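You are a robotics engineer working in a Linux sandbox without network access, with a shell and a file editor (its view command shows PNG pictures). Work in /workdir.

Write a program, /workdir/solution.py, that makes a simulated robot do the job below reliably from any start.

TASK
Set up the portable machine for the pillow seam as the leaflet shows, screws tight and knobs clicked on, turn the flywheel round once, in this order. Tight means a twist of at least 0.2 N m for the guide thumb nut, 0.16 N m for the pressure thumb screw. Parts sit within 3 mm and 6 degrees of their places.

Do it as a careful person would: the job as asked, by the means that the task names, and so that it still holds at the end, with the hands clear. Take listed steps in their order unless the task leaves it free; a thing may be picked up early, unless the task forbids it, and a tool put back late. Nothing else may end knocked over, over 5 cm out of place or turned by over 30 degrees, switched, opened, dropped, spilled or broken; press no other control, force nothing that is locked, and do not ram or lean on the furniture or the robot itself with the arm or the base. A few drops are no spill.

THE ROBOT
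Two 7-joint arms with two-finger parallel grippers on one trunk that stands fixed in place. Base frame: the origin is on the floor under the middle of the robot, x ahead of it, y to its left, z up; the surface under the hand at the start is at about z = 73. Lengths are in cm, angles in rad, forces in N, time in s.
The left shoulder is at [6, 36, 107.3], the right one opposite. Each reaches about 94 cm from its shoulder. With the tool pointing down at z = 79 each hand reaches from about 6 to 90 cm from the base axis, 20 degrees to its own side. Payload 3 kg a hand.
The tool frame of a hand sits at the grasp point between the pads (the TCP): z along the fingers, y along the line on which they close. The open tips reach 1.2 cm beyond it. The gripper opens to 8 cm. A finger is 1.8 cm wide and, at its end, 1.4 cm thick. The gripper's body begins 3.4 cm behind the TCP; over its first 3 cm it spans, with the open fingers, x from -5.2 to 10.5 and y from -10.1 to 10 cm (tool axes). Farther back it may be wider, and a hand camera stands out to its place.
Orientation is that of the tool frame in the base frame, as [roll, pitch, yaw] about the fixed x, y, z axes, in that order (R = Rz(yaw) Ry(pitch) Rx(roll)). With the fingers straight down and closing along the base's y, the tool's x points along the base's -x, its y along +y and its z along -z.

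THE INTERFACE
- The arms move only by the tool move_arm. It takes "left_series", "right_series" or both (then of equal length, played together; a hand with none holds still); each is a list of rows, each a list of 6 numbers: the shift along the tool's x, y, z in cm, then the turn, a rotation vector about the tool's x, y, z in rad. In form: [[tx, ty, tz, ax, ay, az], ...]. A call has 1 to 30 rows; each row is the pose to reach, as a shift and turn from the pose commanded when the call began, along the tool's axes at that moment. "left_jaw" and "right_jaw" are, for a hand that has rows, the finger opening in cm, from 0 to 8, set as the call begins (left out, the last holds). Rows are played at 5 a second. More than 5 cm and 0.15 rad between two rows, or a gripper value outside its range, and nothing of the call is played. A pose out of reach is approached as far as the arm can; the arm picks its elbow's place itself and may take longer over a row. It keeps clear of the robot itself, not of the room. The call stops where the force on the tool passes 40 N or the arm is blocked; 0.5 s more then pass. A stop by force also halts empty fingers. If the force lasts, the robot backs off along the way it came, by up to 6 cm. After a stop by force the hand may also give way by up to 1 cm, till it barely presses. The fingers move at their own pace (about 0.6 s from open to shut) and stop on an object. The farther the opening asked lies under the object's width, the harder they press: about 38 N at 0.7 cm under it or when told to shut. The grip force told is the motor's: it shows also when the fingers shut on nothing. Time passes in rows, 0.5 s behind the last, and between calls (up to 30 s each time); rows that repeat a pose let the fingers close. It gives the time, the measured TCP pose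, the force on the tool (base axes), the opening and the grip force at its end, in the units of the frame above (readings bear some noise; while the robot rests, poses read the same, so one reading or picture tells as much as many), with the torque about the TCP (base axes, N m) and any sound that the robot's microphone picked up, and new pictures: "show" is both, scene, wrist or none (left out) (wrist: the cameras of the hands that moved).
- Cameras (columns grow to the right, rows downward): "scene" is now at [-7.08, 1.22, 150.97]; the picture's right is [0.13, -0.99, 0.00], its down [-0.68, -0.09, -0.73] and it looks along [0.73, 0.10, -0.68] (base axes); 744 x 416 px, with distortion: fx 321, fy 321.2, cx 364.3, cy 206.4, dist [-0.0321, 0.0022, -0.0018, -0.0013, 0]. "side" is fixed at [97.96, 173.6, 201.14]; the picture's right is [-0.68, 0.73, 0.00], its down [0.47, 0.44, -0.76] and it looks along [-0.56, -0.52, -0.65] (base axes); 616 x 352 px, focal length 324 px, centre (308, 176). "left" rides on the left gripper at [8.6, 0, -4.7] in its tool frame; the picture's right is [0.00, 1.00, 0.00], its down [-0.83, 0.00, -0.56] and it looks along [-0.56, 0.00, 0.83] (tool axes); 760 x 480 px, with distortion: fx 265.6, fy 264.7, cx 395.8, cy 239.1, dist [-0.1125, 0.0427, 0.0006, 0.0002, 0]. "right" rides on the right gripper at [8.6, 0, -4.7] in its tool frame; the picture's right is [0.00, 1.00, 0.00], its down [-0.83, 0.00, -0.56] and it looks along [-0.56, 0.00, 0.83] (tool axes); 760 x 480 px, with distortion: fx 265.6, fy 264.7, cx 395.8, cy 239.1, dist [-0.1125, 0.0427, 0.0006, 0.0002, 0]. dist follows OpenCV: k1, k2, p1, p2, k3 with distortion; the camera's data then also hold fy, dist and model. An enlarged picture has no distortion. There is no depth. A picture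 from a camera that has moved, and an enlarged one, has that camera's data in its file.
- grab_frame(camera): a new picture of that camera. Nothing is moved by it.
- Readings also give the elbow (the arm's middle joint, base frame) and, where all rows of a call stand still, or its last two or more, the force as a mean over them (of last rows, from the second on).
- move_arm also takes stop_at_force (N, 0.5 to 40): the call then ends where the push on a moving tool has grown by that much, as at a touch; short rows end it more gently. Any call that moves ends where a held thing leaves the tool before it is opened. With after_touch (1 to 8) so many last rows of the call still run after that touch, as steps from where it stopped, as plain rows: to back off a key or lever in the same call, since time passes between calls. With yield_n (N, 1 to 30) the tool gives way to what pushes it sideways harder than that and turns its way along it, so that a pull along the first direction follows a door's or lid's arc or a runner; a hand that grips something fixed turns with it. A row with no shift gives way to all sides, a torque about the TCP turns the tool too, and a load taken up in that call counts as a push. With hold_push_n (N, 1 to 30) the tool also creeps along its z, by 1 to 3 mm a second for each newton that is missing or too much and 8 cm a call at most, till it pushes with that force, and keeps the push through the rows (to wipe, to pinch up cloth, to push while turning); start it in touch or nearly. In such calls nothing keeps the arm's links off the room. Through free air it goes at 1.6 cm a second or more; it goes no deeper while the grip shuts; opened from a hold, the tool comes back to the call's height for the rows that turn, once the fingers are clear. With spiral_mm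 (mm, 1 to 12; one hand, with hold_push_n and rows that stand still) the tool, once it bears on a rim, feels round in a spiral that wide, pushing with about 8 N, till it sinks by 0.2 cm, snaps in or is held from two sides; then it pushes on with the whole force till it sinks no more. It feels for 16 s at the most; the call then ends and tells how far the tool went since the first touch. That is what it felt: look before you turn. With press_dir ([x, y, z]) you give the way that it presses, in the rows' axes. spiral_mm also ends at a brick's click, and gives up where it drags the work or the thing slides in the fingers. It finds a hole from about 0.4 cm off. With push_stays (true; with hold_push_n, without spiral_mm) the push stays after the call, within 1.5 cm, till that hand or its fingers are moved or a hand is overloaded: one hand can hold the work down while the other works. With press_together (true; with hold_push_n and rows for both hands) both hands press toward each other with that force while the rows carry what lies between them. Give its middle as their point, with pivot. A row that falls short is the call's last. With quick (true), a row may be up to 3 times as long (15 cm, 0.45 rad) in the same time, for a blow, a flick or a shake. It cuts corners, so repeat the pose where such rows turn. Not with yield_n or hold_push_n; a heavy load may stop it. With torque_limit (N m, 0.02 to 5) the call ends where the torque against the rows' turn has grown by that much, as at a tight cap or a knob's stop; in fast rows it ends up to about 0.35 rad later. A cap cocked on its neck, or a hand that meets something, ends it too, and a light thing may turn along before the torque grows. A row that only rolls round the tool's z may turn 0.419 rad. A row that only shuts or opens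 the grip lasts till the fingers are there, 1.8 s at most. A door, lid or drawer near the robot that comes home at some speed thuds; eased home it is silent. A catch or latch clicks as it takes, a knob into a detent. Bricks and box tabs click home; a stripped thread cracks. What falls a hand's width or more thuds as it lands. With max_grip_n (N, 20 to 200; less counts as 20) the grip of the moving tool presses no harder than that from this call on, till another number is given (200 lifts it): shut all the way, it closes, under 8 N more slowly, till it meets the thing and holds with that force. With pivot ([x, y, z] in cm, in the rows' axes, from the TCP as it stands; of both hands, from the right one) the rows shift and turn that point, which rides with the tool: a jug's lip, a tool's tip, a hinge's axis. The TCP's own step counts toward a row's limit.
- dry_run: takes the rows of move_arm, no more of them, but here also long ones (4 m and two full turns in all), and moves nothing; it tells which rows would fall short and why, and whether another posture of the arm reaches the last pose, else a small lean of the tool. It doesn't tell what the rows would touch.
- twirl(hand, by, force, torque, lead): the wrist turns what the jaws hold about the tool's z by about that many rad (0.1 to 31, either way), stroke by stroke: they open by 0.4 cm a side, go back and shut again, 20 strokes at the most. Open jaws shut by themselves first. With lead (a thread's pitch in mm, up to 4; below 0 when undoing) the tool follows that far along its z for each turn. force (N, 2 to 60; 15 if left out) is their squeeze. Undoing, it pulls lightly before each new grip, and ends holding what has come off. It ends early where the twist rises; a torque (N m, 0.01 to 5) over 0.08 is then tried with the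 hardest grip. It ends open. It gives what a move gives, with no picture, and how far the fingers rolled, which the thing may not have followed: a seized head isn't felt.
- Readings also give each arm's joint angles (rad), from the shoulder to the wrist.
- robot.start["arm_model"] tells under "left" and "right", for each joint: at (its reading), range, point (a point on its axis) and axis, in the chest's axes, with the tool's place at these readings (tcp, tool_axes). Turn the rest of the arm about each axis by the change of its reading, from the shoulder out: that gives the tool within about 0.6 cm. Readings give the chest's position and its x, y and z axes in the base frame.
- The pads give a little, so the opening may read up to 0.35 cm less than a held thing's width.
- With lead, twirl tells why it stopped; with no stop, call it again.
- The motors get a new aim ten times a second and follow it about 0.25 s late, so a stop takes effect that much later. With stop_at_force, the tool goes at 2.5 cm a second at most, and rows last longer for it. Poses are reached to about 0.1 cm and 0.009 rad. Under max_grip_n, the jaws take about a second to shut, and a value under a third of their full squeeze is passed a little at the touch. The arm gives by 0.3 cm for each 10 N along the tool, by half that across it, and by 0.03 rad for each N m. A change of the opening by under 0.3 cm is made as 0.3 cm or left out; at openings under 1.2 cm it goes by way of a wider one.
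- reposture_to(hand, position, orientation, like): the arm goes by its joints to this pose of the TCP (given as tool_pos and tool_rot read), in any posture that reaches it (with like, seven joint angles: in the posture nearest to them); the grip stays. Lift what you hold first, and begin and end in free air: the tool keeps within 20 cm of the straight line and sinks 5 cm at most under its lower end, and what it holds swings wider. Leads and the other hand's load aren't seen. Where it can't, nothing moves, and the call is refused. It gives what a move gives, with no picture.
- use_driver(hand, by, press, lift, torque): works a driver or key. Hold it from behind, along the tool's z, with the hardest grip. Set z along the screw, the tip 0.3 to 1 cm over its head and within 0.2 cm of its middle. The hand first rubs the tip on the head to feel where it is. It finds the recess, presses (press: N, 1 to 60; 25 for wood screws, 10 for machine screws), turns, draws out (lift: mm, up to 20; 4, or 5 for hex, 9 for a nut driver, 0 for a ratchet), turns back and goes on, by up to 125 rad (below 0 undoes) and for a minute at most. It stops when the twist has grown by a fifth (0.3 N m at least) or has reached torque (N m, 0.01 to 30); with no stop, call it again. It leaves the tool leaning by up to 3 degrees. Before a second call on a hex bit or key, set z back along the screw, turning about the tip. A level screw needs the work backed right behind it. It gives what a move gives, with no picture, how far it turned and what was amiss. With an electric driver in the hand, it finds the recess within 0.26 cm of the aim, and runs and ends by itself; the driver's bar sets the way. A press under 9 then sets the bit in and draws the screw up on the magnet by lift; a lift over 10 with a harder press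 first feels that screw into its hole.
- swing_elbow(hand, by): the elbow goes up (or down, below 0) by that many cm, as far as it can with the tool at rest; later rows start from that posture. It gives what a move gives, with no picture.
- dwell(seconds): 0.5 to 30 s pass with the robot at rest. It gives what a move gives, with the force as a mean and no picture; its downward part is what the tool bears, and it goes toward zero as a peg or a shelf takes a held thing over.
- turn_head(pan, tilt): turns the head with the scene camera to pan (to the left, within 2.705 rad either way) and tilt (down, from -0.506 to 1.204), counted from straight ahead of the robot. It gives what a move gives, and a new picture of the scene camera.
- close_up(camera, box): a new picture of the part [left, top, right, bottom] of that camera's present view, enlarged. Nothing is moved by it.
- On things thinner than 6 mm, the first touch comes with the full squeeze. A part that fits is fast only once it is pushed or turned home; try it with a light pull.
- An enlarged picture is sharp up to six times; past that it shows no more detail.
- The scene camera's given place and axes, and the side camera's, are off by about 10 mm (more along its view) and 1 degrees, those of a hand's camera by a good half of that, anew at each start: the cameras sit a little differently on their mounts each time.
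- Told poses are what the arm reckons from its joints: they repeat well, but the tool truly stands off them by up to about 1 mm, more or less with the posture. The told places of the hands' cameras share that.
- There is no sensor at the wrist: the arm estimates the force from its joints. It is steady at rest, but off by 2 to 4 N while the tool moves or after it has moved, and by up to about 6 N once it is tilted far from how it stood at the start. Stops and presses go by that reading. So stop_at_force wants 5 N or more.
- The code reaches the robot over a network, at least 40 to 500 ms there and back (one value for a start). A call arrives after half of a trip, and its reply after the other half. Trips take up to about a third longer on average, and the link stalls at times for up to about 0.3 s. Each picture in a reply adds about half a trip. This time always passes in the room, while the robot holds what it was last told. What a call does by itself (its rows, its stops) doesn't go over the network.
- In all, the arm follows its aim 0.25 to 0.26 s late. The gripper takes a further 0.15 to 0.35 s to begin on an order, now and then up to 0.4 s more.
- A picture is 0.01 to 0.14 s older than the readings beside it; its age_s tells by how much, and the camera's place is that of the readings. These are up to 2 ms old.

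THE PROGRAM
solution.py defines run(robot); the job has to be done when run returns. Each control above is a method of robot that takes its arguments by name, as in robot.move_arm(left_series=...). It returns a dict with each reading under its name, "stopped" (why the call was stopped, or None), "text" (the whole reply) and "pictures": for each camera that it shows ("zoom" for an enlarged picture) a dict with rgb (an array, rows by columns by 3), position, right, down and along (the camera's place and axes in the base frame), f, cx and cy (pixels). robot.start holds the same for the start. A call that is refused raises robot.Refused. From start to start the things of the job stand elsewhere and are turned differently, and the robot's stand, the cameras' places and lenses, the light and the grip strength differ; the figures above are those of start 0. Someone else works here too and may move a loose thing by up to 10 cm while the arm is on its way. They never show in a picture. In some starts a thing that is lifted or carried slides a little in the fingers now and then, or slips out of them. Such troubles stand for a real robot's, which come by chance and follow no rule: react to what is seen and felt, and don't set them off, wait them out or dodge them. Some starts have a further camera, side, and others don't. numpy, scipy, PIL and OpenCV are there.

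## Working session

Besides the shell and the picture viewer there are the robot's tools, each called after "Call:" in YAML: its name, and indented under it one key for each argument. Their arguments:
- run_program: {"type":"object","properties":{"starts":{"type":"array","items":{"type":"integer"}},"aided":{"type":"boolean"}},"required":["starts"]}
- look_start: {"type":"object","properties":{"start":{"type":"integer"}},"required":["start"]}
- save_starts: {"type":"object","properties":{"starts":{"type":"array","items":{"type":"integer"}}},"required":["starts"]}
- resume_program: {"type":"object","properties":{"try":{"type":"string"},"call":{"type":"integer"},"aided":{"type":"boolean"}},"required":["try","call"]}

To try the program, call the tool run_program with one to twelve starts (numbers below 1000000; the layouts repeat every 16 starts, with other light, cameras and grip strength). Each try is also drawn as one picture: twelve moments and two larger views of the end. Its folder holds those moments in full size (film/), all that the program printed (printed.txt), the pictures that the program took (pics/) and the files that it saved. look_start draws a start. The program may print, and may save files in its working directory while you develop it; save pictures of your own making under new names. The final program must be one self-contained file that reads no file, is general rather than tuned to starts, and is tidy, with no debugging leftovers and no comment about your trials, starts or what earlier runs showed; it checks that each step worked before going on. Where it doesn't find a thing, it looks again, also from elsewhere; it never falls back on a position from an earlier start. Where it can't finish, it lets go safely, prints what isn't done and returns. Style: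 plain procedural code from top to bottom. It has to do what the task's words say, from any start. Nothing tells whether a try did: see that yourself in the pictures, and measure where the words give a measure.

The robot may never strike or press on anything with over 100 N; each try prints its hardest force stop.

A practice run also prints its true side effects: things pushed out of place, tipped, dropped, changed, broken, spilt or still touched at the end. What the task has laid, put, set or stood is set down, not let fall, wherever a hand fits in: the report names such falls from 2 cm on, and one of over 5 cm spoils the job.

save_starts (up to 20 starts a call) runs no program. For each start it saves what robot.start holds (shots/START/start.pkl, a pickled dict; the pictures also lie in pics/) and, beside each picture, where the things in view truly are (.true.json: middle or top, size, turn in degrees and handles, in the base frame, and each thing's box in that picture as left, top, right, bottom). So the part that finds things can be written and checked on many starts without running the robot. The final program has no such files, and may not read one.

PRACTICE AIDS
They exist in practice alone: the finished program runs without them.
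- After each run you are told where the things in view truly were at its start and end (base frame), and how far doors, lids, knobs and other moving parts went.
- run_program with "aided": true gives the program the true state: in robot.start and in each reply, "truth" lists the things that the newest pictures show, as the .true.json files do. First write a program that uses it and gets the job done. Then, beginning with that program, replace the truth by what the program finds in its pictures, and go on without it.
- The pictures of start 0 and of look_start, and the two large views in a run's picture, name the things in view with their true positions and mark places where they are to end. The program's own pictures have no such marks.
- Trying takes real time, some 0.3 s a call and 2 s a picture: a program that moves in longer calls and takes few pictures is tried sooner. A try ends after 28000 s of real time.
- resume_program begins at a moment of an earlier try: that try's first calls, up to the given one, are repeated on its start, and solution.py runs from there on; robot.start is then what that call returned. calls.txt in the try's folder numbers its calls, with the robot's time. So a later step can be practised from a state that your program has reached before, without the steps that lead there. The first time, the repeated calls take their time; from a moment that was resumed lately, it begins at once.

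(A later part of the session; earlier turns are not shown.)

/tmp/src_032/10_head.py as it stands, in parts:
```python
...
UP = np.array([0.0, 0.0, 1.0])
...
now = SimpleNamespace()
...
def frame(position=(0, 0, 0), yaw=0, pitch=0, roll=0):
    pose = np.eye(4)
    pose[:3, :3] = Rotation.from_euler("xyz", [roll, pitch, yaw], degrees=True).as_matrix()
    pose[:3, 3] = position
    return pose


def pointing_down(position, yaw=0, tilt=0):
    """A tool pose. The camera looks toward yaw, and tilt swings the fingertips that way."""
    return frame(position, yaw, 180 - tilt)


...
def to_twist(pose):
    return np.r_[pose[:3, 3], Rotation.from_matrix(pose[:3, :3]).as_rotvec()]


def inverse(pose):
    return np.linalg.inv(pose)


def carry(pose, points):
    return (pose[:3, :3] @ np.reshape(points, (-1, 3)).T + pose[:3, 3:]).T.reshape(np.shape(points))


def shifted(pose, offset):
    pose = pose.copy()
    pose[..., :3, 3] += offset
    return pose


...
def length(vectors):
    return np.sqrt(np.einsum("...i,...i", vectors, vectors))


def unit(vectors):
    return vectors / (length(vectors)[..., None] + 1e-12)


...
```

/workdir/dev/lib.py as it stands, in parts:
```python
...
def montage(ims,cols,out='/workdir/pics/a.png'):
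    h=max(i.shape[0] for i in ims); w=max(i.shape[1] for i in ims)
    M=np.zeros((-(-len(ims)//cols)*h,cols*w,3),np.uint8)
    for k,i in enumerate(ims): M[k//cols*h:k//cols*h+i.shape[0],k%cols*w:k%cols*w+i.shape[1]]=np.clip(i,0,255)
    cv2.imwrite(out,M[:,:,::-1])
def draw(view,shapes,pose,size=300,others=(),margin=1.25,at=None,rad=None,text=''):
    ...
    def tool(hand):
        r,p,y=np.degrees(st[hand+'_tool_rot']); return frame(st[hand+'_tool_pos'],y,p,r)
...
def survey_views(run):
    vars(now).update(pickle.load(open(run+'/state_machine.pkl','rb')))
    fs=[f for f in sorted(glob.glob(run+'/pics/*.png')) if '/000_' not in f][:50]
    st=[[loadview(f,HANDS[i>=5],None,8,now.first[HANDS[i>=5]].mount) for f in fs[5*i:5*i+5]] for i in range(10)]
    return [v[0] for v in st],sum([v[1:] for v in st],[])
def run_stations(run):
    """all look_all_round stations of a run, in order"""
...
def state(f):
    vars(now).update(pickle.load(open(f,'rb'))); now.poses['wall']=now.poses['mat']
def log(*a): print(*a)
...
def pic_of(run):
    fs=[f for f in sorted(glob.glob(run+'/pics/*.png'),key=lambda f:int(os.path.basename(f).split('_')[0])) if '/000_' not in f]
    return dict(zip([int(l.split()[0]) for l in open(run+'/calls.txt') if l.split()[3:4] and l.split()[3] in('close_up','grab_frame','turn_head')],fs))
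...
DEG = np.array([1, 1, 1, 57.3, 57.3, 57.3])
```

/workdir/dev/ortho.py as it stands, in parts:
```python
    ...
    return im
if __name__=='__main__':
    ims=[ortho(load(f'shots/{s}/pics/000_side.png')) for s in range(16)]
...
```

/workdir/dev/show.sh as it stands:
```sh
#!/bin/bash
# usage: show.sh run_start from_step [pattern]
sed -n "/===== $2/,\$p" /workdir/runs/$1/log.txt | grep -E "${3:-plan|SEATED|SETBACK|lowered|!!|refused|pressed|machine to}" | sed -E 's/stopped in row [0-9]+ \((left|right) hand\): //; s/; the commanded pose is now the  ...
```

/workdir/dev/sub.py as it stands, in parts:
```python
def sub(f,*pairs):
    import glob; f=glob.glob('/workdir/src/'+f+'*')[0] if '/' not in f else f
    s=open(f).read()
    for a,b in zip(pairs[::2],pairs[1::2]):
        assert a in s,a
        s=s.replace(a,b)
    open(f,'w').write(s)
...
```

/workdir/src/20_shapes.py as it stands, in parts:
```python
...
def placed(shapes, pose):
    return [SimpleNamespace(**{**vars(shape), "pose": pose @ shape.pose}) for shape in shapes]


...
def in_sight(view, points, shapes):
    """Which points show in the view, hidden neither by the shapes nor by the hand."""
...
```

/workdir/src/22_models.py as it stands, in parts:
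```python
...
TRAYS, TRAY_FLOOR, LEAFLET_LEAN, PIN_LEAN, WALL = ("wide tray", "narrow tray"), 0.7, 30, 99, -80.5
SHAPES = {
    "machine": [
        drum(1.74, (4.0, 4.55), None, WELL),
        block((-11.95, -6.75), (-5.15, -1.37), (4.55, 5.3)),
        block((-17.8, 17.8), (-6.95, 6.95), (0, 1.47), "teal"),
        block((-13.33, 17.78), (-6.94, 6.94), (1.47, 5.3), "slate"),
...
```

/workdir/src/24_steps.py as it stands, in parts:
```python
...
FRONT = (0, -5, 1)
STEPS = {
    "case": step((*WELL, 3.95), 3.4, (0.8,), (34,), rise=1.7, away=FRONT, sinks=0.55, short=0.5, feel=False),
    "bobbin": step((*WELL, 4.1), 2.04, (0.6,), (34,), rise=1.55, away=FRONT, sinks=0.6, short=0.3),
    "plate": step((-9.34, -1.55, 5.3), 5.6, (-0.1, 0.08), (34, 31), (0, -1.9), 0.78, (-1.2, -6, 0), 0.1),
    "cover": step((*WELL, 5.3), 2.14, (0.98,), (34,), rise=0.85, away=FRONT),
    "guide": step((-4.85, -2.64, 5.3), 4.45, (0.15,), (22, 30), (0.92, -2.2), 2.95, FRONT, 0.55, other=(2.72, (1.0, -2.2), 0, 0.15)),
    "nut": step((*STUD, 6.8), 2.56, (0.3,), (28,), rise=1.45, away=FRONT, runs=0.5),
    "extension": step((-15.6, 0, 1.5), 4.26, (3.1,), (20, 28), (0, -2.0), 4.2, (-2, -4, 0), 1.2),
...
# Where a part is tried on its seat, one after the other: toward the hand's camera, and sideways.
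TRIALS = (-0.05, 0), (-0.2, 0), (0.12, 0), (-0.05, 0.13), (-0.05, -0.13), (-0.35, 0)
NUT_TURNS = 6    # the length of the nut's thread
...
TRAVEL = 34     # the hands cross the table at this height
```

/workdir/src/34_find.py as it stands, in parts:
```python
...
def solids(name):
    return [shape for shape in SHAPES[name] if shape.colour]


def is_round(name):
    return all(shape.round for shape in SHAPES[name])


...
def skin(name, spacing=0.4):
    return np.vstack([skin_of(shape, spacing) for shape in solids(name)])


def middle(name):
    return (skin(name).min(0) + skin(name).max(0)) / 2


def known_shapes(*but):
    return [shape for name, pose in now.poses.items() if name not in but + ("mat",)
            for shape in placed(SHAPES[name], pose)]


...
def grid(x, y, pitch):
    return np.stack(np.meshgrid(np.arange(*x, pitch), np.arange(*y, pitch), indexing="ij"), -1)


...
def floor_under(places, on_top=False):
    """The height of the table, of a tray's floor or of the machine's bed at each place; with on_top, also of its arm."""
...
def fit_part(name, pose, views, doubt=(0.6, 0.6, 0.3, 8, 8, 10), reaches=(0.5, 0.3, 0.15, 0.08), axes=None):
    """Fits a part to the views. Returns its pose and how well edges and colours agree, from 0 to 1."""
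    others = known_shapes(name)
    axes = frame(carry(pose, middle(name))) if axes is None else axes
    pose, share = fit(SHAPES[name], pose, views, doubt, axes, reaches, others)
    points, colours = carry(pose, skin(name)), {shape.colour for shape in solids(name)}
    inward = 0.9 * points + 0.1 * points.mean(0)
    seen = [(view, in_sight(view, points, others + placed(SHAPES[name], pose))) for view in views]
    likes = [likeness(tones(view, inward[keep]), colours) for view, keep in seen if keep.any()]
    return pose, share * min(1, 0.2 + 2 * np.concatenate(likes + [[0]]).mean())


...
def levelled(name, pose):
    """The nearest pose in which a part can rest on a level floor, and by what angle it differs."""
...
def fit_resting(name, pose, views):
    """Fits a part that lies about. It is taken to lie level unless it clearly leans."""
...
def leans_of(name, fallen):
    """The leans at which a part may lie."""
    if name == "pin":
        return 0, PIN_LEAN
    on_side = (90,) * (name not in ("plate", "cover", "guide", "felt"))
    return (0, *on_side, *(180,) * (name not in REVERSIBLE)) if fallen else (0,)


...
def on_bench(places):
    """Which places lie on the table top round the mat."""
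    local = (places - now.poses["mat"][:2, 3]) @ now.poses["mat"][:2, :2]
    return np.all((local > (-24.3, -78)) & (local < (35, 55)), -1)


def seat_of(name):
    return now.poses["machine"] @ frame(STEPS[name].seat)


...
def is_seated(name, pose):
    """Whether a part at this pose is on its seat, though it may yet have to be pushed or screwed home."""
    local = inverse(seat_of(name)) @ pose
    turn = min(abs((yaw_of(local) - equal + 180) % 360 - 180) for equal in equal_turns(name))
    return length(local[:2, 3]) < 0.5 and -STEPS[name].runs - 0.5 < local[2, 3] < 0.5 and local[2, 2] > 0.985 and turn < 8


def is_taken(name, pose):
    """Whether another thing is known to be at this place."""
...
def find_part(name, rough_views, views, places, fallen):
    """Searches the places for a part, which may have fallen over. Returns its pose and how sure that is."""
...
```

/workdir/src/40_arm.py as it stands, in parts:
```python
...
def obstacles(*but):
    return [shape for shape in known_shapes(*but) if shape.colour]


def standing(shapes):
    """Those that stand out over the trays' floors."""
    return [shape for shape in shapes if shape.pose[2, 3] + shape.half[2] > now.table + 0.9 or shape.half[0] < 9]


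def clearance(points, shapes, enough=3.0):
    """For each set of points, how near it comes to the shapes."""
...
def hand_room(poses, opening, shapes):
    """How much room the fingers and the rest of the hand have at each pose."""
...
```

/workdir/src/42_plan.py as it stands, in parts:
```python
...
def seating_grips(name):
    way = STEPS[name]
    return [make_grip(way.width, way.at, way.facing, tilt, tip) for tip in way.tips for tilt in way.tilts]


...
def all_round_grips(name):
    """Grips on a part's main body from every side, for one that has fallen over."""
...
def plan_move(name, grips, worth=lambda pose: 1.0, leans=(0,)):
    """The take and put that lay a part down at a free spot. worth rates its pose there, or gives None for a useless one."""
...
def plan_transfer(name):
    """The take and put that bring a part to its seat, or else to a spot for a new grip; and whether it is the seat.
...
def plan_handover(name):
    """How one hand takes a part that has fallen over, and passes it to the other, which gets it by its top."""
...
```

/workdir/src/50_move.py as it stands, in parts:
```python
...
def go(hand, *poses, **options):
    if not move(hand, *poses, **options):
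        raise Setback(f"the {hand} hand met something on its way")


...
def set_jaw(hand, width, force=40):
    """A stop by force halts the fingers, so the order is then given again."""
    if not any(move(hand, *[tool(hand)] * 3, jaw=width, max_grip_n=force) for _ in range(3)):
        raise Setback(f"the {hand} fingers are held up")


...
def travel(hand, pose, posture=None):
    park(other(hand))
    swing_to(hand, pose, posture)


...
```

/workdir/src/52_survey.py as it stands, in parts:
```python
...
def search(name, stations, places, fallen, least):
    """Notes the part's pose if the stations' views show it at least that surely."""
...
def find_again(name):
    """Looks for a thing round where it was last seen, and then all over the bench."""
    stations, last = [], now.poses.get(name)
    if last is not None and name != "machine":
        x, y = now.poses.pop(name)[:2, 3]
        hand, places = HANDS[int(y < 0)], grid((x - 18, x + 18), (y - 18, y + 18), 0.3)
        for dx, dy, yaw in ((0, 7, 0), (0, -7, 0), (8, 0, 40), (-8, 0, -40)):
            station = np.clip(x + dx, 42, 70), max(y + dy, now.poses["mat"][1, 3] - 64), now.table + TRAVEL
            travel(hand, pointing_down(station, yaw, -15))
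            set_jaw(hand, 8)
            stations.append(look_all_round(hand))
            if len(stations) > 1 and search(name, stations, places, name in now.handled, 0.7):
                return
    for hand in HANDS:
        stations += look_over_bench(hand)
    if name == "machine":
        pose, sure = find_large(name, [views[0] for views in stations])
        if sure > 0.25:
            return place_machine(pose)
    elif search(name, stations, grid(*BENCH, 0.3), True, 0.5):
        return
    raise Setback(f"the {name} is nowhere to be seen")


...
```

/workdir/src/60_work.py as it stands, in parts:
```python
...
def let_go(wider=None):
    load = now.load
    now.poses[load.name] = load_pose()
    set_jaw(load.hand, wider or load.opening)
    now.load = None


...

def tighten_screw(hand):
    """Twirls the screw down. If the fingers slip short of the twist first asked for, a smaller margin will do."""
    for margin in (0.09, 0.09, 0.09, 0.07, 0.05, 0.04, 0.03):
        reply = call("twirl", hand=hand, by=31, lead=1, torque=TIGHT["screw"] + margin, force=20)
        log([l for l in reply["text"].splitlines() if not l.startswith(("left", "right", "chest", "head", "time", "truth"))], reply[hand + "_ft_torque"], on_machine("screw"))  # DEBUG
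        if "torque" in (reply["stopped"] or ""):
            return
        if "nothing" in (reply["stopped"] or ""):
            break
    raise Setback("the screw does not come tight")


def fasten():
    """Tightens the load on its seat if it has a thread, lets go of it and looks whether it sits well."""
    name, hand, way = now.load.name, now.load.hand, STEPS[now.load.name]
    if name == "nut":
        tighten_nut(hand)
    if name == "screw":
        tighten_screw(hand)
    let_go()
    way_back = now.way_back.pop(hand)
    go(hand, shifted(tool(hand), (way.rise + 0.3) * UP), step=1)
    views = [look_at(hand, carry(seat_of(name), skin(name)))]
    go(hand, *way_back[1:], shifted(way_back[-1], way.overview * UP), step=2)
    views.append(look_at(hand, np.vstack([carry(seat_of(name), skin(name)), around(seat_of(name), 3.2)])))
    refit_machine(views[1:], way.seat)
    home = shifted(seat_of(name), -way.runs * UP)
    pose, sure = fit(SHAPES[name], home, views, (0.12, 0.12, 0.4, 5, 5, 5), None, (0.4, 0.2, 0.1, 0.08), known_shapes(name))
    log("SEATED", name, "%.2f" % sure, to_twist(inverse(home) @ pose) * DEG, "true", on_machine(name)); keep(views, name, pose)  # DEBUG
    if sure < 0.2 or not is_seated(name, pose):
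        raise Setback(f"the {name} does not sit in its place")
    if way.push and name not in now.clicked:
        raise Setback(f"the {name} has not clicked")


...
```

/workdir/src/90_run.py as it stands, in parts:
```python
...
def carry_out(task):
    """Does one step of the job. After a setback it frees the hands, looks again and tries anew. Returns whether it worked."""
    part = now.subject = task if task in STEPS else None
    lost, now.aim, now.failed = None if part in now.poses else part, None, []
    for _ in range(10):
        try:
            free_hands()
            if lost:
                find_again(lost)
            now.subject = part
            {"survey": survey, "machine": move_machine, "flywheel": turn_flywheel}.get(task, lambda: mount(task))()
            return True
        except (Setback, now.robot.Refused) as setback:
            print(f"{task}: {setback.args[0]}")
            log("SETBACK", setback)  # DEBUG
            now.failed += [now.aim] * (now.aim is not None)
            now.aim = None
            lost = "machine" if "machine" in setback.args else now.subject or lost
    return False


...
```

```bash
cd /workdir; for s in 154 148; do W=140 dev/show.sh 041_start$s nut "plan|seen|gripped|in hand|machine 0|lowered|pressed|=====" | sed '/===== ext/,$d' | head -16; done;  W=140 dev/show.sh 041_start154 nut "lowered|pressed|=====|SEATED" | sed '/===== ext/,$d' | tail -12
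```

```text
[362 609s] ===== nut
[363 612s] plan nut l(52,39) y-60 t28 m6.9 l(60,6) y4 t28 m6.0 True
[366 622s] seen 0.66 [-0.15 -0.11 -0.03] ERR [-0.16 0.12 0.] tilt 0/0
[368 626s] seen 0.80 [-0.03 0.11 0.14] ERR [-0.19 0.22 0.14] tilt 0/0
[370 629s] seen 0.75 [0.01 0.01 0.] ERR [-0.18 0.23 0.14] tilt 0/0
[375 637s] gripped 2.51 2.56
[377 638s] in hand 0.75 0.68 [0. 0. -1.48] ERR [-0.16 0.29 0.07] tilt 2/1
[381 646s] in hand 0.61 0.67 [0.04 0.08 1.12] ERR [-0.25 0.14 0.12] tilt 0/1
[381 646s] machine 0.78 [-0.1 -0.07 -0.04 -0. -0. 0.12] ERR [-0.19 0.17 -0.06] yaw 0.2
[383 648s] in hand 0.73 0.73 [0. 0. 2.32] ERR [-0.24 0.19 0.17] tilt 2/1
[383 648s] machine 0.75 [-0.01 0.01 -0.01 -0. -0. -0.03] ERR [-0.17 0.17 -0.07] yaw 0.2
[385 652s] in hand 0.73 0.76 [-0. 0. 0.37] ERR [-0.32 0.13 0.16] tilt 2/1
[385 652s] machine 0.70 [0.01 -0.01 0.01 -0. -0. 0.01] ERR [-0.19 0.16 -0.05] yaw 0.2
[387 655s] lowered [0.07 0.01 1.2] [0.5, -0.4, -1.1] ERR [-0.31 0.12 0.15] tilt 2/6
[388 659s] pressed 8 [-0.14 -0.04 0.23] [-0.4, -0.4, -0.6] : it sank and bears again, [': [-0.27, 0.01, -0.93]'] [-0.04 -0.08 0.] yaw 62 til
[389 660s] lowered [-0.15 -0.05 0.23] [-0.5, 0.0, 0.8] ERR [-0.24 0.07 0.18] tilt 2/7
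[296 480s] ===== nut
[297 484s] plan nut l(57,47) y60 t28 m6.7 l(64,17) y-11 t28 m6.7 True
[301 495s] seen 0.75 [0.05 -0.03 0.] ERR [0.07 -0.02 0.1] tilt 0/0
[303 499s] seen 0.69 [-0.03 -0.06 0.07] ERR [0.04 -0.07 0.17] tilt 0/0
[305 502s] seen 0.80 [0.02 0.04 -0.05] ERR [0.06 -0.03 0.13] tilt 0/0
[310 510s] gripped 2.48 2.56
[312 511s] in hand 0.78 0.76 [-0.01 -0.01 0.35] ERR [0.06 -0.1 0.11] tilt 0/0
[316 518s] in hand 0.76 0.74 [0. 0. -0.25] ERR [0.07 0.02 0.08] tilt 0/0
[316 518s] machine 0.70 [-0.11 0.31 0.06 0. 0. 0.32] ERR [0.29 0.01 -0.17] yaw 0.8
[318 519s] in hand 0.79 0.76 [-0. -0. 0.08] ERR [0.08 0.04 0.08] tilt 0/0
[318 519s] machine 0.78 [0.05 -0.14 0.09 0. 0.01 -0.] ERR [0.15 -0.01 -0.08] yaw 0.8
[320 524s] in hand 0.82 0.78 [0. 0.01 -0.] ERR [0.01 -0.02 0.08] tilt 0/0
[320 524s] machine 0.81 [-0. -0.07 0.03 -0. 0. -0.03] ERR [0.07 0. -0.05] yaw 0.7
[325 530s] lowered [0.04 -0.05 1.17] [-1.9, 2.2, -0.5] ERR [-0.02 -0.01 0.12] tilt 1/0
[326 534s] pressed 8 [-0.13 0.03 0.19] [-0.5, 2.4, 0.3] : it sank and bears again, [': [-0.17, 0.09, -0.97]'] [-0.04 -0.08 0.] yaw 137 tilt 
[327 535s] lowered [-0.13 0.03 0.19] [-0.9, 3.1, 1.3] ERR [0.02 -0.04 0.14] tilt 1/0
[389 660s] lowered [-0.15 -0.05 0.23] [-0.5, 0.0, 0.8] ERR [-0.24 0.07 0.18] tilt 2/7
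[402 679s] lowered [0.22 -0.04 1.22] [-0.3, -0.7, -0.4] ERR [-0.23 0.17 0.28] tilt 4/7
[403 684s] pressed 8 [-0.18 -0.02 0.32] [0.9, 0.4, -0.2] : it sank and bears again, [': [-0.39, 0.05, -0.91]'] [-0.04 -0.08 0.] yaw 62 tilt 
[404 685s] lowered [-0.18 -0.03 0.32] [0.6, 0.0, -0.1] ERR [-0.23 0.08 0.27] tilt 4/7
[417 705s] lowered [-0.16 0.02 0.33] [0.4, -0.6, -0.4] ERR [-0.21 0.12 0.27] tilt 5/7
[418 712s] pressed 8 [-0.27 -0.01 0.28] [-1.1, -1.0, -0.5] : it sank and bears again, [' [-0.14, -0.03, -0.04]'] [-0.06 0.01 0.] yaw 61 tilt
[419 714s] lowered [-0.27 -0.01 0.28] [-0.2, -0.9, -0.3] ERR [-0.33 0.09 0.22] tilt 4/0
[432 733s] lowered [0.13 0.04 0.95] [1.9, -0.5, -1.1] ERR [0.09 0.14 0.11] tilt 0/5
[433 739s] pressed 8 [0.26 0.02 0.13] [-1.1, -0.7, -0.1] : it sank and bears again, [': [0.07, -0.05, -0.04]'] [-0.06 0.01 0.] yaw 61 tilt 0
[434 741s] lowered [0.26 0.02 0.13] [-0.8, -0.6, 1.1] ERR [0.12 0.12 0.1] tilt 0/0
[435 743s] pressed 6 [0.26 0.02 0.13] [-0.7, 0.3, 4.6] [] [-0.06 0.01 0.] yaw 61 tilt 0
[646 1232s] SEATED nut 0.63 [0.06 -0.04 0.16 0.12 0.28 0.] true [0.09 -0.09 -0.6] yaw 1 tilt 0
```

```bash
cd /workdir; grep -n -A14 "^def hand_shapes" src/*.py | cut -d- -f3- | cut -c1-170; cat > /tmp/t1.py <<'E'
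exec(open('/workdir/dev/lib.py').read())
for name in ('case','bobbin','plate','cover','guide','nut','extension'):
    state('/workdir/runs/041_start157/state_%s.pkl'%name); way=STEPS[name]
    for g,tl in zip(seating_grips(name),way.tilts):
      for yaw in (0,10,-10,15,-15,30) if is_round(name) else (0,):
        T=seat_of(name)@frame(yaw=yaw)@g[0]
        print(name,tl,yaw,[np.round(hand_room(np.array([shifted(T,(way.rise+h)*UP) for h in (0,.4,1.0)]),way.width+o,obstacles(name)),1).tolist() for o in (.7,1.7)])
E
python3 /tmp/t1.py
```

```text
src/20_shapes.py:106:def hand_shapes(opening):
    """The gripper in the tool frame: six pieces of the fingers, the body, and what stands out from it."""
    gap = opening / 2
    finger = [block((-0.9, 0.9), (gap, gap + 1.45), (-0.6, 1.2), "black"),
              block((-1.0, 1.0), (gap + 0.1, gap + 2.1), (-1.6, -0.6), "white"),
              block((-1.05, 1.05), (gap + 0.6, gap + 2.7), (-3.4, -1.6), "white")]
    return finger + placed(finger, frame(yaw=180)) + [
        block((-2.1, 2.1), (-10.4, 10.4), (-11, -3.4), "white"),
        block((-5.25, 3.2), (-2.2, 2.2), (-11, -4.6), "black"),
        block((3.2, 10.6), (-1.6, 1.6), (-9.5, -5.0), "black"),
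        block((-2.5, 2.5), (-9, 9), (-14.5, -11), "white"),
        drum(4.5, (-17, -11), "white")]


case 34 0 [[[1.3, 1.6, 2.0], [0.3, 0.3, 0.3]], [[1.1, 1.3, 1.6], [0.3, 0.3, 0.3]]]
case 34 10 [[[1.3, 1.6, 1.6], [-0.1, -0.1, -0.1]], [[1.1, 1.5, 1.6], [-0.1, -0.1, -0.1]]]
case 34 -10 [[[1.0, 1.2, 1.6], [-0.1, -0.1, -0.1]], [[0.7, 1.0, 1.6], [-0.1, -0.1, -0.1]]]
case 34 15 [[[1.3, 1.7, 1.4], [-0.2, -0.2, -0.2]], [[1.3, 1.7, 1.4], [-0.2, -0.2, -0.2]]]
case 34 -15 [[[0.8, 1.1, 1.3], [-0.2, -0.2, -0.2]], [[0.5, 0.9, 1.3], [-0.2, -0.2, -0.2]]]
case 34 30 [[[1.2, 1.0, 0.7], [-0.4, -0.4, -0.9]], [[1.2, 1.0, 0.7], [-0.4, -0.4, -0.9]]]
bobbin 34 0 [[[1.1, 1.5, 2.1], [0.3, 0.3, 0.3]], [[1.1, 1.5, 1.9], [0.3, 0.3, 0.3]]]
bobbin 34 10 [[[1.1, 1.5, 1.7], [-0.1, -0.1, -0.1]], [[1.1, 1.5, 1.7], [-0.1, -0.1, -0.1]]]
bobbin 34 -10 [[[1.1, 1.5, 1.7], [-0.1, -0.1, -0.1]], [[1.0, 1.2, 1.6], [-0.1, -0.1, -0.1]]]
bobbin 34 15 [[[1.1, 1.5, 1.5], [-0.2, -0.2, -0.2]], [[1.1, 1.5, 1.5], [-0.2, -0.2, -0.2]]]
bobbin 34 -15 [[[1.1, 1.5, 1.4], [-0.2, -0.2, -0.2]], [[0.9, 1.1, 1.4], [-0.2, -0.2, -0.2]]]
bobbin 34 30 [[[1.1, 1.1, 0.8], [-0.4, -0.4, -0.8]], [[1.1, 1.1, 0.8], [-0.4, -0.4, -0.8]]]
plate 34 0 [[[0.4, 0.6, 0.8], [0.5, 0.5, 0.5]], [[0.0, 0.1, 0.6], [0.5, 0.5, 0.5]]]
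plate 31 0 [[[0.5, 0.6, 0.9], [0.1, 0.1, 0.1]], [[0.0, 0.1, 0.7], [0.1, 0.1, 0.1]]]
cover 34 0 [[[1.4, 1.8, 1.7], [0.3, 0.3, 0.3]], [[1.4, 1.8, 1.7], [0.3, 0.3, 0.3]]]
guide 22 0 [[[1.8, 2.0, 2.4], [0.5, 0.5, 0.5]], [[2.2, 2.4, 2.6], [0.5, 0.5, 0.5]]]
guide 30 0 [[[1.8, 1.9, 2.3], [1.4, 1.4, 1.4]], [[2.2, 2.4, 2.5], [1.4, 1.4, 1.4]]]
nut 28 0 [[[1.6, 1.8, 2.2], [1.2, 1.2, 1.2]], [[2.0, 2.2, 2.5], [1.2, 1.2, 1.2]]]
nut 28 10 [[[1.6, 1.8, 2.2], [0.8, 0.8, 0.8]], [[2.0, 2.2, 2.6], [0.8, 0.8, 0.8]]]
nut 28 -10 [[[1.6, 1.8, 2.1], [0.8, 0.8, 0.8]], [[2.0, 2.2, 1.9], [0.8, 0.8, 0.8]]]
nut 28 15 [[[1.6, 1.8, 2.2], [0.7, 0.7, 0.7]], [[2.0, 2.2, 2.6], [0.7, 0.7, 0.7]]]
nut 28 -15 [[[1.6, 1.8, 1.9], [0.7, 0.7, 0.7]], [[2.0, 2.0, 1.7], [0.7, 0.7, 0.7]]]
nut 28 30 [[[1.6, 1.8, 2.2], [-0.4, -0.8, -0.9]], [[2.0, 2.2, 2.0], [-0.4, -0.8, -0.9]]]
extension 20 0 [[[0.1, 0.1, -0.0], [0.0, 0.0, 0.0]], [[0.1, 0.1, -0.0], [0.0, 0.0, 0.0]]]
extension 28 0 [[[0.2, 0.1, -0.1], [0.6, 0.6, 0.6]], [[0.2, 0.1, -0.1], [0.6, 0.6, 0.6]]]
```

```bash
cd /workdir; cat dev/sub.py; cat > /tmp/e1.py <<'E'
exec(open('dev/sub.py').read())
sub('24','TRIALS = (-0.05, 0), (-0.2, 0), (0.12, 0), (-0.05, 0.13), (-0.05, -0.13), (-0.35, 0)','TRIALS = (0, 0), (-0.18, 0), (0.15, 0), (-0.05, 0.13), (-0.05, -0.13), (-0.35, 0)',
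 'rise=1.45, away=FRONT, runs=0.5)','rise=1.45, away=FRONT, short=0.5, runs=0.5)')
sub('60','''        tighten_screw(hand)
    let_go()
''','''        tighten_screw(hand)
    if name == "bobbin":    # the fingertips are in the well, where they have no room to open wide
        set_jaw(hand, way.width + 0.25)
        go(hand, shifted(tool(hand), 0.4 * UP))
    let_go()
''','(way.rise + 0.3) * UP), step=1)','(way.rise - way.sinks + 0.3) * UP), step=1)')
sub('90','''    lost, now.aim, now.failed = None if part in now.poses else part, None, []''','''    lost, now.aim, now.failed = [part] if part and part not in now.poses else [], None, []''',
'''            if lost:
                find_again(lost)
''','''            while lost:
                find_again(lost[0])
                del lost[0]
''','''            lost = "machine" if "machine" in setback.args else now.subject or lost
''','''            lost = [name for name in ("machine", *STEPS) if name in (*setback.args, *lost, now.subject)]
''')
sub('52','''            station = np.clip(x + dx, 42, 70), max(y + dy, now.poses["mat"][1, 3] - 64), now.table + TRAVEL
            travel(hand, pointing_down(station, yaw, -15))
''','''            shoulder = now.arms[hand].points[0, :2]
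            stretch = (max(x + dx, 42), max(y + dy, now.poses["mat"][1, 3] - 64)) - shoulder
            travel(hand, pointing_down((*shoulder + stretch * min(1, 66 / length(stretch)), now.table + TRAVEL), yaw, -15))
''')
E
python3 /tmp/e1.py
cat > /tmp/t2.py <<'E'
exec(open('/workdir/dev/lib.py').read())
for run in ('145','157'):
    R='/workdir/runs/041_start'+run
    state(R+'/state_plate.pkl'); M=pic_of(R); now.poses.pop('bobbin'); now.fitted.remove('bobbin')
    S=run_stations(R); inv={f:c for c,f in M.items()}
    S=[s for s in S if inv[s[-1].file] in (range(300,317) if run=='145' else range(232,249))]; print([inv[s[0].file] for s in S])
    tiles=sum([s[1:] for s in S],[])
    for h in (0.3,0):
        g=shifted(seat_of('bobbin'),h*UP); near=[v for v in tiles if in_sight(v,carry(g,[middle('bobbin')]),[])[0]]
        p,s=fit_resting('bobbin',g,near); print(run,len(near),s,to_twist(inverse(g)@p)*DEG)
    x,y=g[:2,3]; p2,s=find_part('bobbin',[s[0] for s in S],tiles,grid((x-18,x+18),(y-18,y+18),.3),True); print(s,to_twist(inverse(now.poses['machine'])@p2)*DEG)
    if run=='145':
        n2=[v for v in tiles if in_sight(v,carry(p2,[middle('bobbin')]),[])[0]]
        montage([draw(v,SHAPES['bobbin'],p,200,known_shapes('bobbin'),3) for v in near]+[draw(v,SHAPES['bobbin'],p2,200,known_shapes('bobbin'),3) for v in n2],6)
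E
python3 /tmp/t2.py; cat src/32_fit.py
```

```text
def sub(f,*pairs):
    import glob; f=glob.glob('/workdir/src/'+f+'*')[0] if '/' not in f else f
    s=open(f).read()
    for a,b in zip(pairs[::2],pairs[1::2]):
        assert a in s,a
        s=s.replace(a,b)
    open(f,'w').write(s)
def redef(f,name,text):
    import glob,re; f=glob.glob('/workdir/src/'+f+'*')[0]; s=open(f).read()
    i=s.index('def '+name+'('); m=re.search(r'\n\n\n',s[i:]+'\n\n\n'); j=i+m.end()
    open(f,'w').write(s[:i]+(text.strip('\n')+'\n\n\n' if text else '')+s[j:])
[304, 312]
145 2 0.7463930690917989 [-0.142  0.138 -0.271  0.001  0.002  0.022]
145 2 0.7455538751107865 [-0.141  0.138  0.028  0.001  0.002  0.024]
0.7463930690917989 [-9.491 -3.123  4.129  0.001  0.002  0.022]
[236, 244]
157 2 0.8467004860167975 [-0.081  0.033 -0.229  8.278  4.675  0.003]
157 2 0.8158830277748835 [-0.083  0.039  0.05   8.386  4.759  0.003]
0.8467004860167975 [-9.431 -3.227  4.171  8.278  4.675  0.003]
# ---------------------------------------------------------------- fitting shapes to pictures

def outline(view, edges, pose):
    """Points of the edges as this view sees them, with their directions."""
    points, along, radius = carry(pose, edges[:, :3]), edges[:, 3:6] @ pose[:3, :3].T, edges[:, 6:7]
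    aside = np.cross(along, camera_of(view)[:3, 3] - points)
    near = np.minimum(abs(radius) / (length(aside)[:, None] + 1e-9), 1)
    aside = unit(aside)
    return points + radius * np.sqrt(1 - near ** 2) * aside + abs(radius) * near * np.cross(aside, along), along


def edge_offsets(view, points, along, reach):
    """For each point: the way across its edge, how far that way the picture's edge lies, and how clear it is."""
    across = unit(np.cross(along, points - camera_of(view)[:3, 3]))
    pixel = np.median(length(points - camera_of(view)[:3, 3])) / view.lens[0, 0]
    reach = max(reach, 2.5 * pixel)
    steps = np.arange(-np.ceil(reach / pixel) - 3, np.ceil(reach / pixel) + 3.1, 0.5) * pixel
    strip = (points[:, None, None] + across[:, None, None] * steps[:, None, None]
             + along[:, None, None] * pixel * np.arange(-3, 3.1, 1.5)[:, None])
    profile = sample(view.image, project(view, strip)).astype(np.float32).mean(2)
    slope = length(cv2.GaussianBlur(profile[:, 4:] - profile[:, :-4], (7, 1), 1.3))
    before, peak, after, steps = slope[:, :-2], slope[:, 1:-1], slope[:, 2:], steps[3:-3]
    clearness = peak ** 2 / (peak ** 2 + 9 ** 2) * ((peak >= before) & (peak > after))
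    best = np.arange(len(points)), np.argmax(clearness * peak ** 0.25 * np.exp(-(steps / reach) ** 2), 1)
    finer = (before[best] - after[best]) / np.minimum(before[best] - 2 * peak[best] + after[best], -1e-6)
    return across, steps[best[1]] + np.clip(finer, -1, 1) * pixel / 4, clearness[best], pixel


def fit(shapes, pose, views, doubt, axes=None, reaches=(0.4, 0.2, 0.1, 0.06), others=(), within=None):
    """Moves the shapes till their edges lie on those in the views.

    doubt says how far pose may be off (three shifts, three turns) in the frame axes. within keeps to the edges
    that near to its origin. Returns the pose and the share of the edges in sight that were found.
    """
    edges, axes = edges_of(shapes), pose if axes is None else axes
    if within:
        edges = edges[length(carry(pose, edges[:, :3]) - axes[:3, 3]) < within]
    stiffness, twist, share = 1 / np.r_[doubt[:3], np.radians(doubt[3:])] ** 2, np.zeros(6), 0
    for reach in reaches:
        seen = None
        for _ in range(3):
            trial = axes @ from_twist(twist) @ inverse(axes) @ pose
            outlines = [outline(view, edges, trial) for view in views]
            seen = seen or [in_sight(view, points + edges[:, 7:] * unit(points - camera_of(view)[:3, 3]), placed(shapes, trial) + list(others))
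                            for view, (points, _) in zip(views, outlines)]
            rows = []
            for view, (points, along), keep in zip(views, outlines, seen):
                if keep.any():
                    across, offset, clearness, pixel = edge_offsets(view, points[keep], along[keep], reach)
                    across, lever = across @ axes[:3, :3], carry(inverse(axes), points[keep]) - twist[:3]
                    broadside = length(np.cross(along[keep], unit(points[keep] - camera_of(view)[:3, 3])))
                    rows.append(np.c_[across, np.cross(lever, across), offset, clearness, broadside, np.full(keep.sum(), pixel)])
            if not rows:
                return pose, 0
            rows = np.vstack(rows)
            effect, (offset, clearness, broadside, pixel), change = rows[:, :6], rows[:, 6:].T, np.zeros(6)
            for slack in reach * np.array([1, 0.5, 0.3, 0.25]):
                weight = clearness * broadside ** 2 / (slack ** 2 + (offset - effect @ change) ** 2) / 8
                change = np.linalg.solve(effect.T @ (effect * weight[:, None]) + np.diag(stiffness),
                                         effect.T @ (weight * offset) - stiffness * twist)
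            twist += change
            share = np.sum(clearness * (abs(offset) < np.maximum(reach / 2, 1.5 * pixel))) / max(len(rows), 30)
    return axes @ from_twist(twist) @ inverse(axes) @ pose, share
```

View /workdir/pics/a.png

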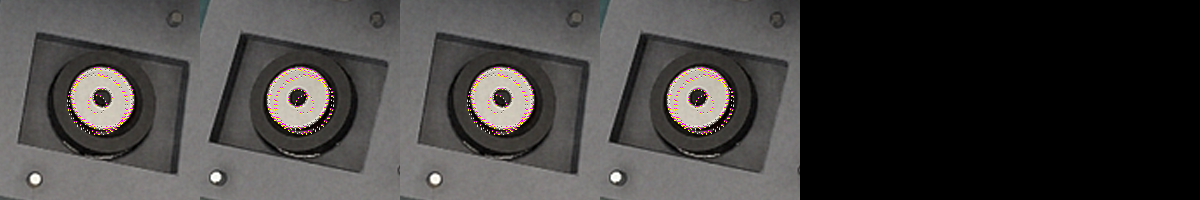

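```bash
cd /workdir; cat > /tmp/t3.py <<'E'
exec(open('/workdir/dev/lib.py').read())
from collections import defaultdict
D=defaultdict(list)
for f in glob.glob('runs/03[35]*/log.txt')+glob.glob('runs/041*/log.txt'):
    for l in open(f):
        m=re.search(r'SEATED (.*) (\d\.\d\d) \[(.*?)\] true',l)
        if m: D[m[1]].append([float(m[2]),*map(float,m[3].split())])
for k,v in D.items():
    v=np.array(v); print('%-13s'%k,len(v),'sure %.2f'%v[:,0].min(),'xy %.2f'%length(v[:,1:3]).max(),'z %.2f..%.2f'%(v[:,3].min(),v[:,3].max()),'tilt %.1f'%length(v[:,4:6]).max(),'yaw %.1f'%abs(v[:,6]).max())
F=defaultdict(list)
for s in (145,148,151,153,157,159):
    R='/workdir/runs/041_start%d'%s; w,tiles=survey_views(R); now.poses['wall']=now.poses['mat']
    for n in STEPS:
        F[n].append(max(fit_part(n,shifted(seat_of(n),h*UP),tiles,(.15,.15,.3,3,3,3))[1] for h in (.3,-STEPS[n].runs)))
print({k:round(max(v),2) for k,v in F.items()})
E
python3 /tmp/t3.py | sed 's/np.float64//g'
```

```text
width knob    25 sure 0.84 xy 0.09 z 0.04..0.13 tilt 1.3 yaw 0.0
screw         24 sure 0.61 xy 0.09 z -0.16..0.09 tilt 1.0 yaw 0.0
spare bobbin  24 sure 0.79 xy 0.14 z -0.12..0.05 tilt 1.9 yaw 0.0
pin           24 sure 0.74 xy 0.07 z -0.13..0.00 tilt 2.0 yaw 0.0
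felt          24 sure 0.83 xy 0.14 z -0.18..-0.04 tilt 6.3 yaw 0.0
spool         24 sure 0.81 xy 0.13 z -0.16..-0.02 tilt 3.2 yaw 0.0
cap           24 sure 0.76 xy 0.42 z -0.27..-0.04 tilt 4.5 yaw 0.0
case          24 sure 0.41 xy 0.10 z -0.09..0.01 tilt 6.6 yaw 0.0
bobbin        21 sure 0.28 xy 0.14 z 0.01..0.24 tilt 3.6 yaw 0.0
plate         22 sure 0.79 xy 0.10 z -0.04..0.05 tilt 0.2 yaw 0.9
cover         20 sure 0.77 xy 0.18 z -0.04..0.06 tilt 0.5 yaw 0.8
guide         20 sure 0.62 xy 0.28 z -0.13..0.23 tilt 0.8 yaw 0.9
nut           20 sure 0.48 xy 0.12 z -0.07..0.16 tilt 4.3 yaw 0.0
extension     20 sure 0.76 xy 0.14 z -0.01..0.13 tilt 1.2 yaw 0.8
tension knob  20 sure 0.80 xy 0.09 z 0.00..0.14 tilt 0.9 yaw 0.0
{'case': (0.52), 'bobbin': (0.39), 'plate': (0.51), 'cover': (0.18), 'guide': (0.05), 'nut': (0.31), 'extension': (0.17), 'width knob': (0.05), 'tension knob': (0.06), 'screw': (0.26), 'spare bobbin': (0.13), 'pin': (0.19), 'felt': (0.03), 'spool': (0.14), 'cap': (0.07)}
```

```bash
cd /workdir; cat > /tmp/e1.py <<'E'
exec(open('dev/sub.py').read())
sub('34','''    """Fits a part to the views. Returns its pose and how well edges and colours agree, from 0 to 1."""''','''    """Fits a part to the views. Returns its pose and how well edges and colours agree; on its seat that counts for more."""''',
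'''    return pose, share * min(1, 0.2 + 2 * np.concatenate(likes + [[0]]).mean())''','''    return pose, share * min(1, 0.2 + 2 * np.concatenate(likes + [[0]]).mean()) * (1.2 if is_seated(name, pose) else 1)''',
'''    local = inverse(seat_of(name)) @ pose
    turn =''','''    local, highest = inverse(seat_of(name)) @ pose, 0.25 if name in ("plate", "cover") else 0.5
    turn =''','local[2, 3] < 0.5 and','local[2, 3] < highest and')
E
python3 /tmp/e1.py
cat > dev/t_drop.py <<'E'
# drops a part somewhere on its way and plans the recovery: t_drop.py first last
exec(open('/workdir/dev/lib.py').read())
RUNS=[r for r in sorted(glob.glob('runs/041*')+glob.glob('runs/035*')) if os.path.exists(r+'/state_flywheel.pkl')]
def dropped(seed):
    r=np.random.default_rng(seed); R=RUNS[r.integers(len(RUNS))]; name=list(STEPS)[seed%15]
    state(R+'/state_%s.pkl'%name.replace(' ','')); now.failed=[]; now.load=None
    if name not in now.poses: return dropped(seed+15000)
    a,b=now.poses[name][:2,3],seat_of(name)[:2,3]+(now.poses['machine'][:3,:3]@STEPS[name].away)[:2]
    lean=PIN_LEAN if name=='pin' else 0 if r.random()<.45 else r.choice(leans_of(name,True))
    L=frame(yaw=r.uniform(0,360))@frame(pitch=lean)@frame(-middle(name)); sh=standing(obstacles(name))
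    while True:
        p=a+(b-a)*r.random()+r.normal(size=2)*(3 if r.random()<.7 else 8); d=unit(r.normal(size=2))
        for k in range(60):
            q=p+d*.15*k; P=frame((*q,floor_under(q)-carry(L,skin(name))[:,2].min()))@L
            if on_bench(q) and clearance(carry(P,skin(name))[None]+.05*UP,sh)[0]>0 and not is_taken(name,P):
                now.poses[name]=P; return R,name,lean
def chain(name):
    out=[]
    for _ in range(5):
        P=now.poses[name]
        try:
            if P[2,2]<.7 and name!='pin':
                if is_round(name) and P[2,2]>-.5: take,put=plan_move(name,all_round_grips(name),leans=(0,12)); out.append('tip')
                else: plan_handover(name); return out+['over']
            else:
                take,put,direct=plan_transfer(name); out.append('move')
                if direct: return out
            now.poses[name]=levelled(name,put.part)[0]
        except Setback as e:
            if 'plan_drag' not in globals(): return out+['FAIL']
            try: way=plan_drag(name); now.poses[name]=shifted(P,way.shift); out.append('drag')
            except Setback: return out+['FAIL']
    return out+['FAIL loop']
if __name__=='__main__' and len(sys.argv)>1:
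    for seed in (range(int(sys.argv[1]),int(sys.argv[2])) if len(sys.argv)>2 else eval(sys.argv[1])):
        R,name,lean=dropped(seed); c=carry(now.poses[name],middle(name)); m=carry(inverse(now.poses['machine']),c); t=time.time()
        near=sorted((round(clearance(carry(now.poses[name],skin(name))[None]+.3*UP,standing(placed(solids(n),P)),9.)[0],1),n) for n,P in now.poses.items() if n!=name)[:2]
        print(seed,R[-3:],name,lean,'at %.0f,%.0f,%.0f m %.0f,%.0f'%(*c-73*UP,*m[:2]),' '.join('%s %.1f'%(n,d) for d,n in near),chain(name),'%.0fs'%(time.time()-t),flush=True)
E
(timeout 560 python3 dev/t_drop.py 0 150 > /tmp/d0.txt 2>&1 &) ; timeout 560 python3 dev/t_drop.py 150 300 > /tmp/d1.txt 2>&1; sleep 5; wc -l /tmp/d?.txt; grep -h -E "FAIL|Error" /tmp/d?.txt
```

```text
  55 /tmp/d0.txt
  50 /tmp/d1.txt
 105 total
1 144 bobbin 90 at 73,33,2 m -14,-1 machine 0.0 case 3.3 ['FAIL'] 0s
3 155 cover 0 at 56,26,1 m -20,-13 wide tray 0.0 machine 3.8 ['FAIL'] 0s
7 158 width knob 90 at 72,-7,2 m 25,6 narrow tray 1.5 leaflet 5.3 ['FAIL'] 0s
9 144 screw 0 at 87,14,1 m 5,12 machine 4.1 leaflet 4.2 ['FAIL'] 2s
14 130 cap 0 at 66,6,6 m -3,-2 guide 0.0 nut 0.1 ['FAIL'] 2s
18 157 cover 0 at 41,41,1 m -45,-17 wide tray 0.1 nut 7.9 ['FAIL'] 0s
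19 151 guide 0 at 61,23,1 m -12,-11 machine 0.0 case 3.5 ['FAIL'] 0s
22 154 width knob 0 at 71,-4,1 m 5,9 machine 0.0 leaflet 8.5 ['FAIL'] 1s
24 136 screw 0 at 73,-15,1 m 19,1 machine 0.0 narrow tray 7.5 ['FAIL'] 1s
33 157 cover 0 at 51,13,1 m -16,-12 machine 2.6 wide tray 3.1 ['FAIL'] 0s
35 129 nut 90 at 60,11,1 m -10,-8 machine 0.1 plate 2.3 ['FAIL'] 0s
37 131 width knob 180 at 75,8,1 m 7,9 machine 0.8 leaflet 3.2 ['FAIL'] 0s
38 133 tension knob 0 at 73,10,6 m -1,3 machine 0.3 guide 3.3 ['FAIL'] 1s
39 159 screw 90 at 69,-8,1 m 22,-2 machine 3.1 narrow tray 5.4 ['FAIL'] 237s
40 148 spare bobbin 90 at 52,-32,1 m 47,-8 narrow tray 0.1 spool 8.2 ['FAIL'] 0s
44 152 cap 0 at 74,-4,6 m 8,4 machine 0.3 basket 9.0 ['FAIL'] 1s
45 158 case 90 at 54,32,2 m -14,-11 machine 2.8 wide tray 4.7 ['FAIL'] 162s
52 159 width knob 90 at 81,-14,2 m 29,11 narrow tray 2.2 leaflet 7.7 ['FAIL'] 0s
54 134 screw 0 at 70,-3,6 m 5,7 machine 0.3 basket 9.0 ['FAIL'] 1s
153 153 cover 180 at 75,15,6 m -6,-1 plate 0.0 machine 0.3 ['FAIL'] 1s
154 134 guide 180 at 75,19,1 m -18,8 wide tray 0.0 machine 0.3 ['FAIL'] 0s
159 157 screw 180 at 78,-18,1 m 19,8 machine 0.5 leaflet 2.9 ['FAIL'] 1s
162 148 felt 0 at 70,4,6 m 9,3 machine 0.0 basket 9.0 ['FAIL'] 2s
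163 144 spool 0 at 81,4,8 m 16,6 machine 0.0 leaflet 8.3 ['FAIL'] 1s
165 151 case 90 at 66,20,7 m -9,-6 machine 0.3 basket 9.0 ['FAIL'] 193s
172 135 width knob 0 at 77,-14,1 m 26,5 leaflet 1.7 narrow tray 2.2 ['FAIL'] 1s
176 133 pin 99 at 74,-24,2 m 33,-2 felt 0.0 narrow tray 1.5 ['FAIL'] 3s
177 153 felt 0 at 84,-12,0 m 21,8 machine 2.2 narrow tray 5.9 ['FAIL'] 3s
188 144 tension knob 0 at 78,14,6 m 5,3 machine 0.3 guide 7.7 ['FAIL'] 1s
189 136 screw 0 at 70,4,6 m 0,1 machine 0.3 guide 4.0 ['FAIL'] 1s
197 158 plate 180 at 70,32,5 m -13,4 machine 0.3 case 0.8 ['FAIL'] 1s
199 144 guide 180 at 89,46,1 m -27,14 machine 7.4 wide tray 8.0 ['FAIL'] 1s
```

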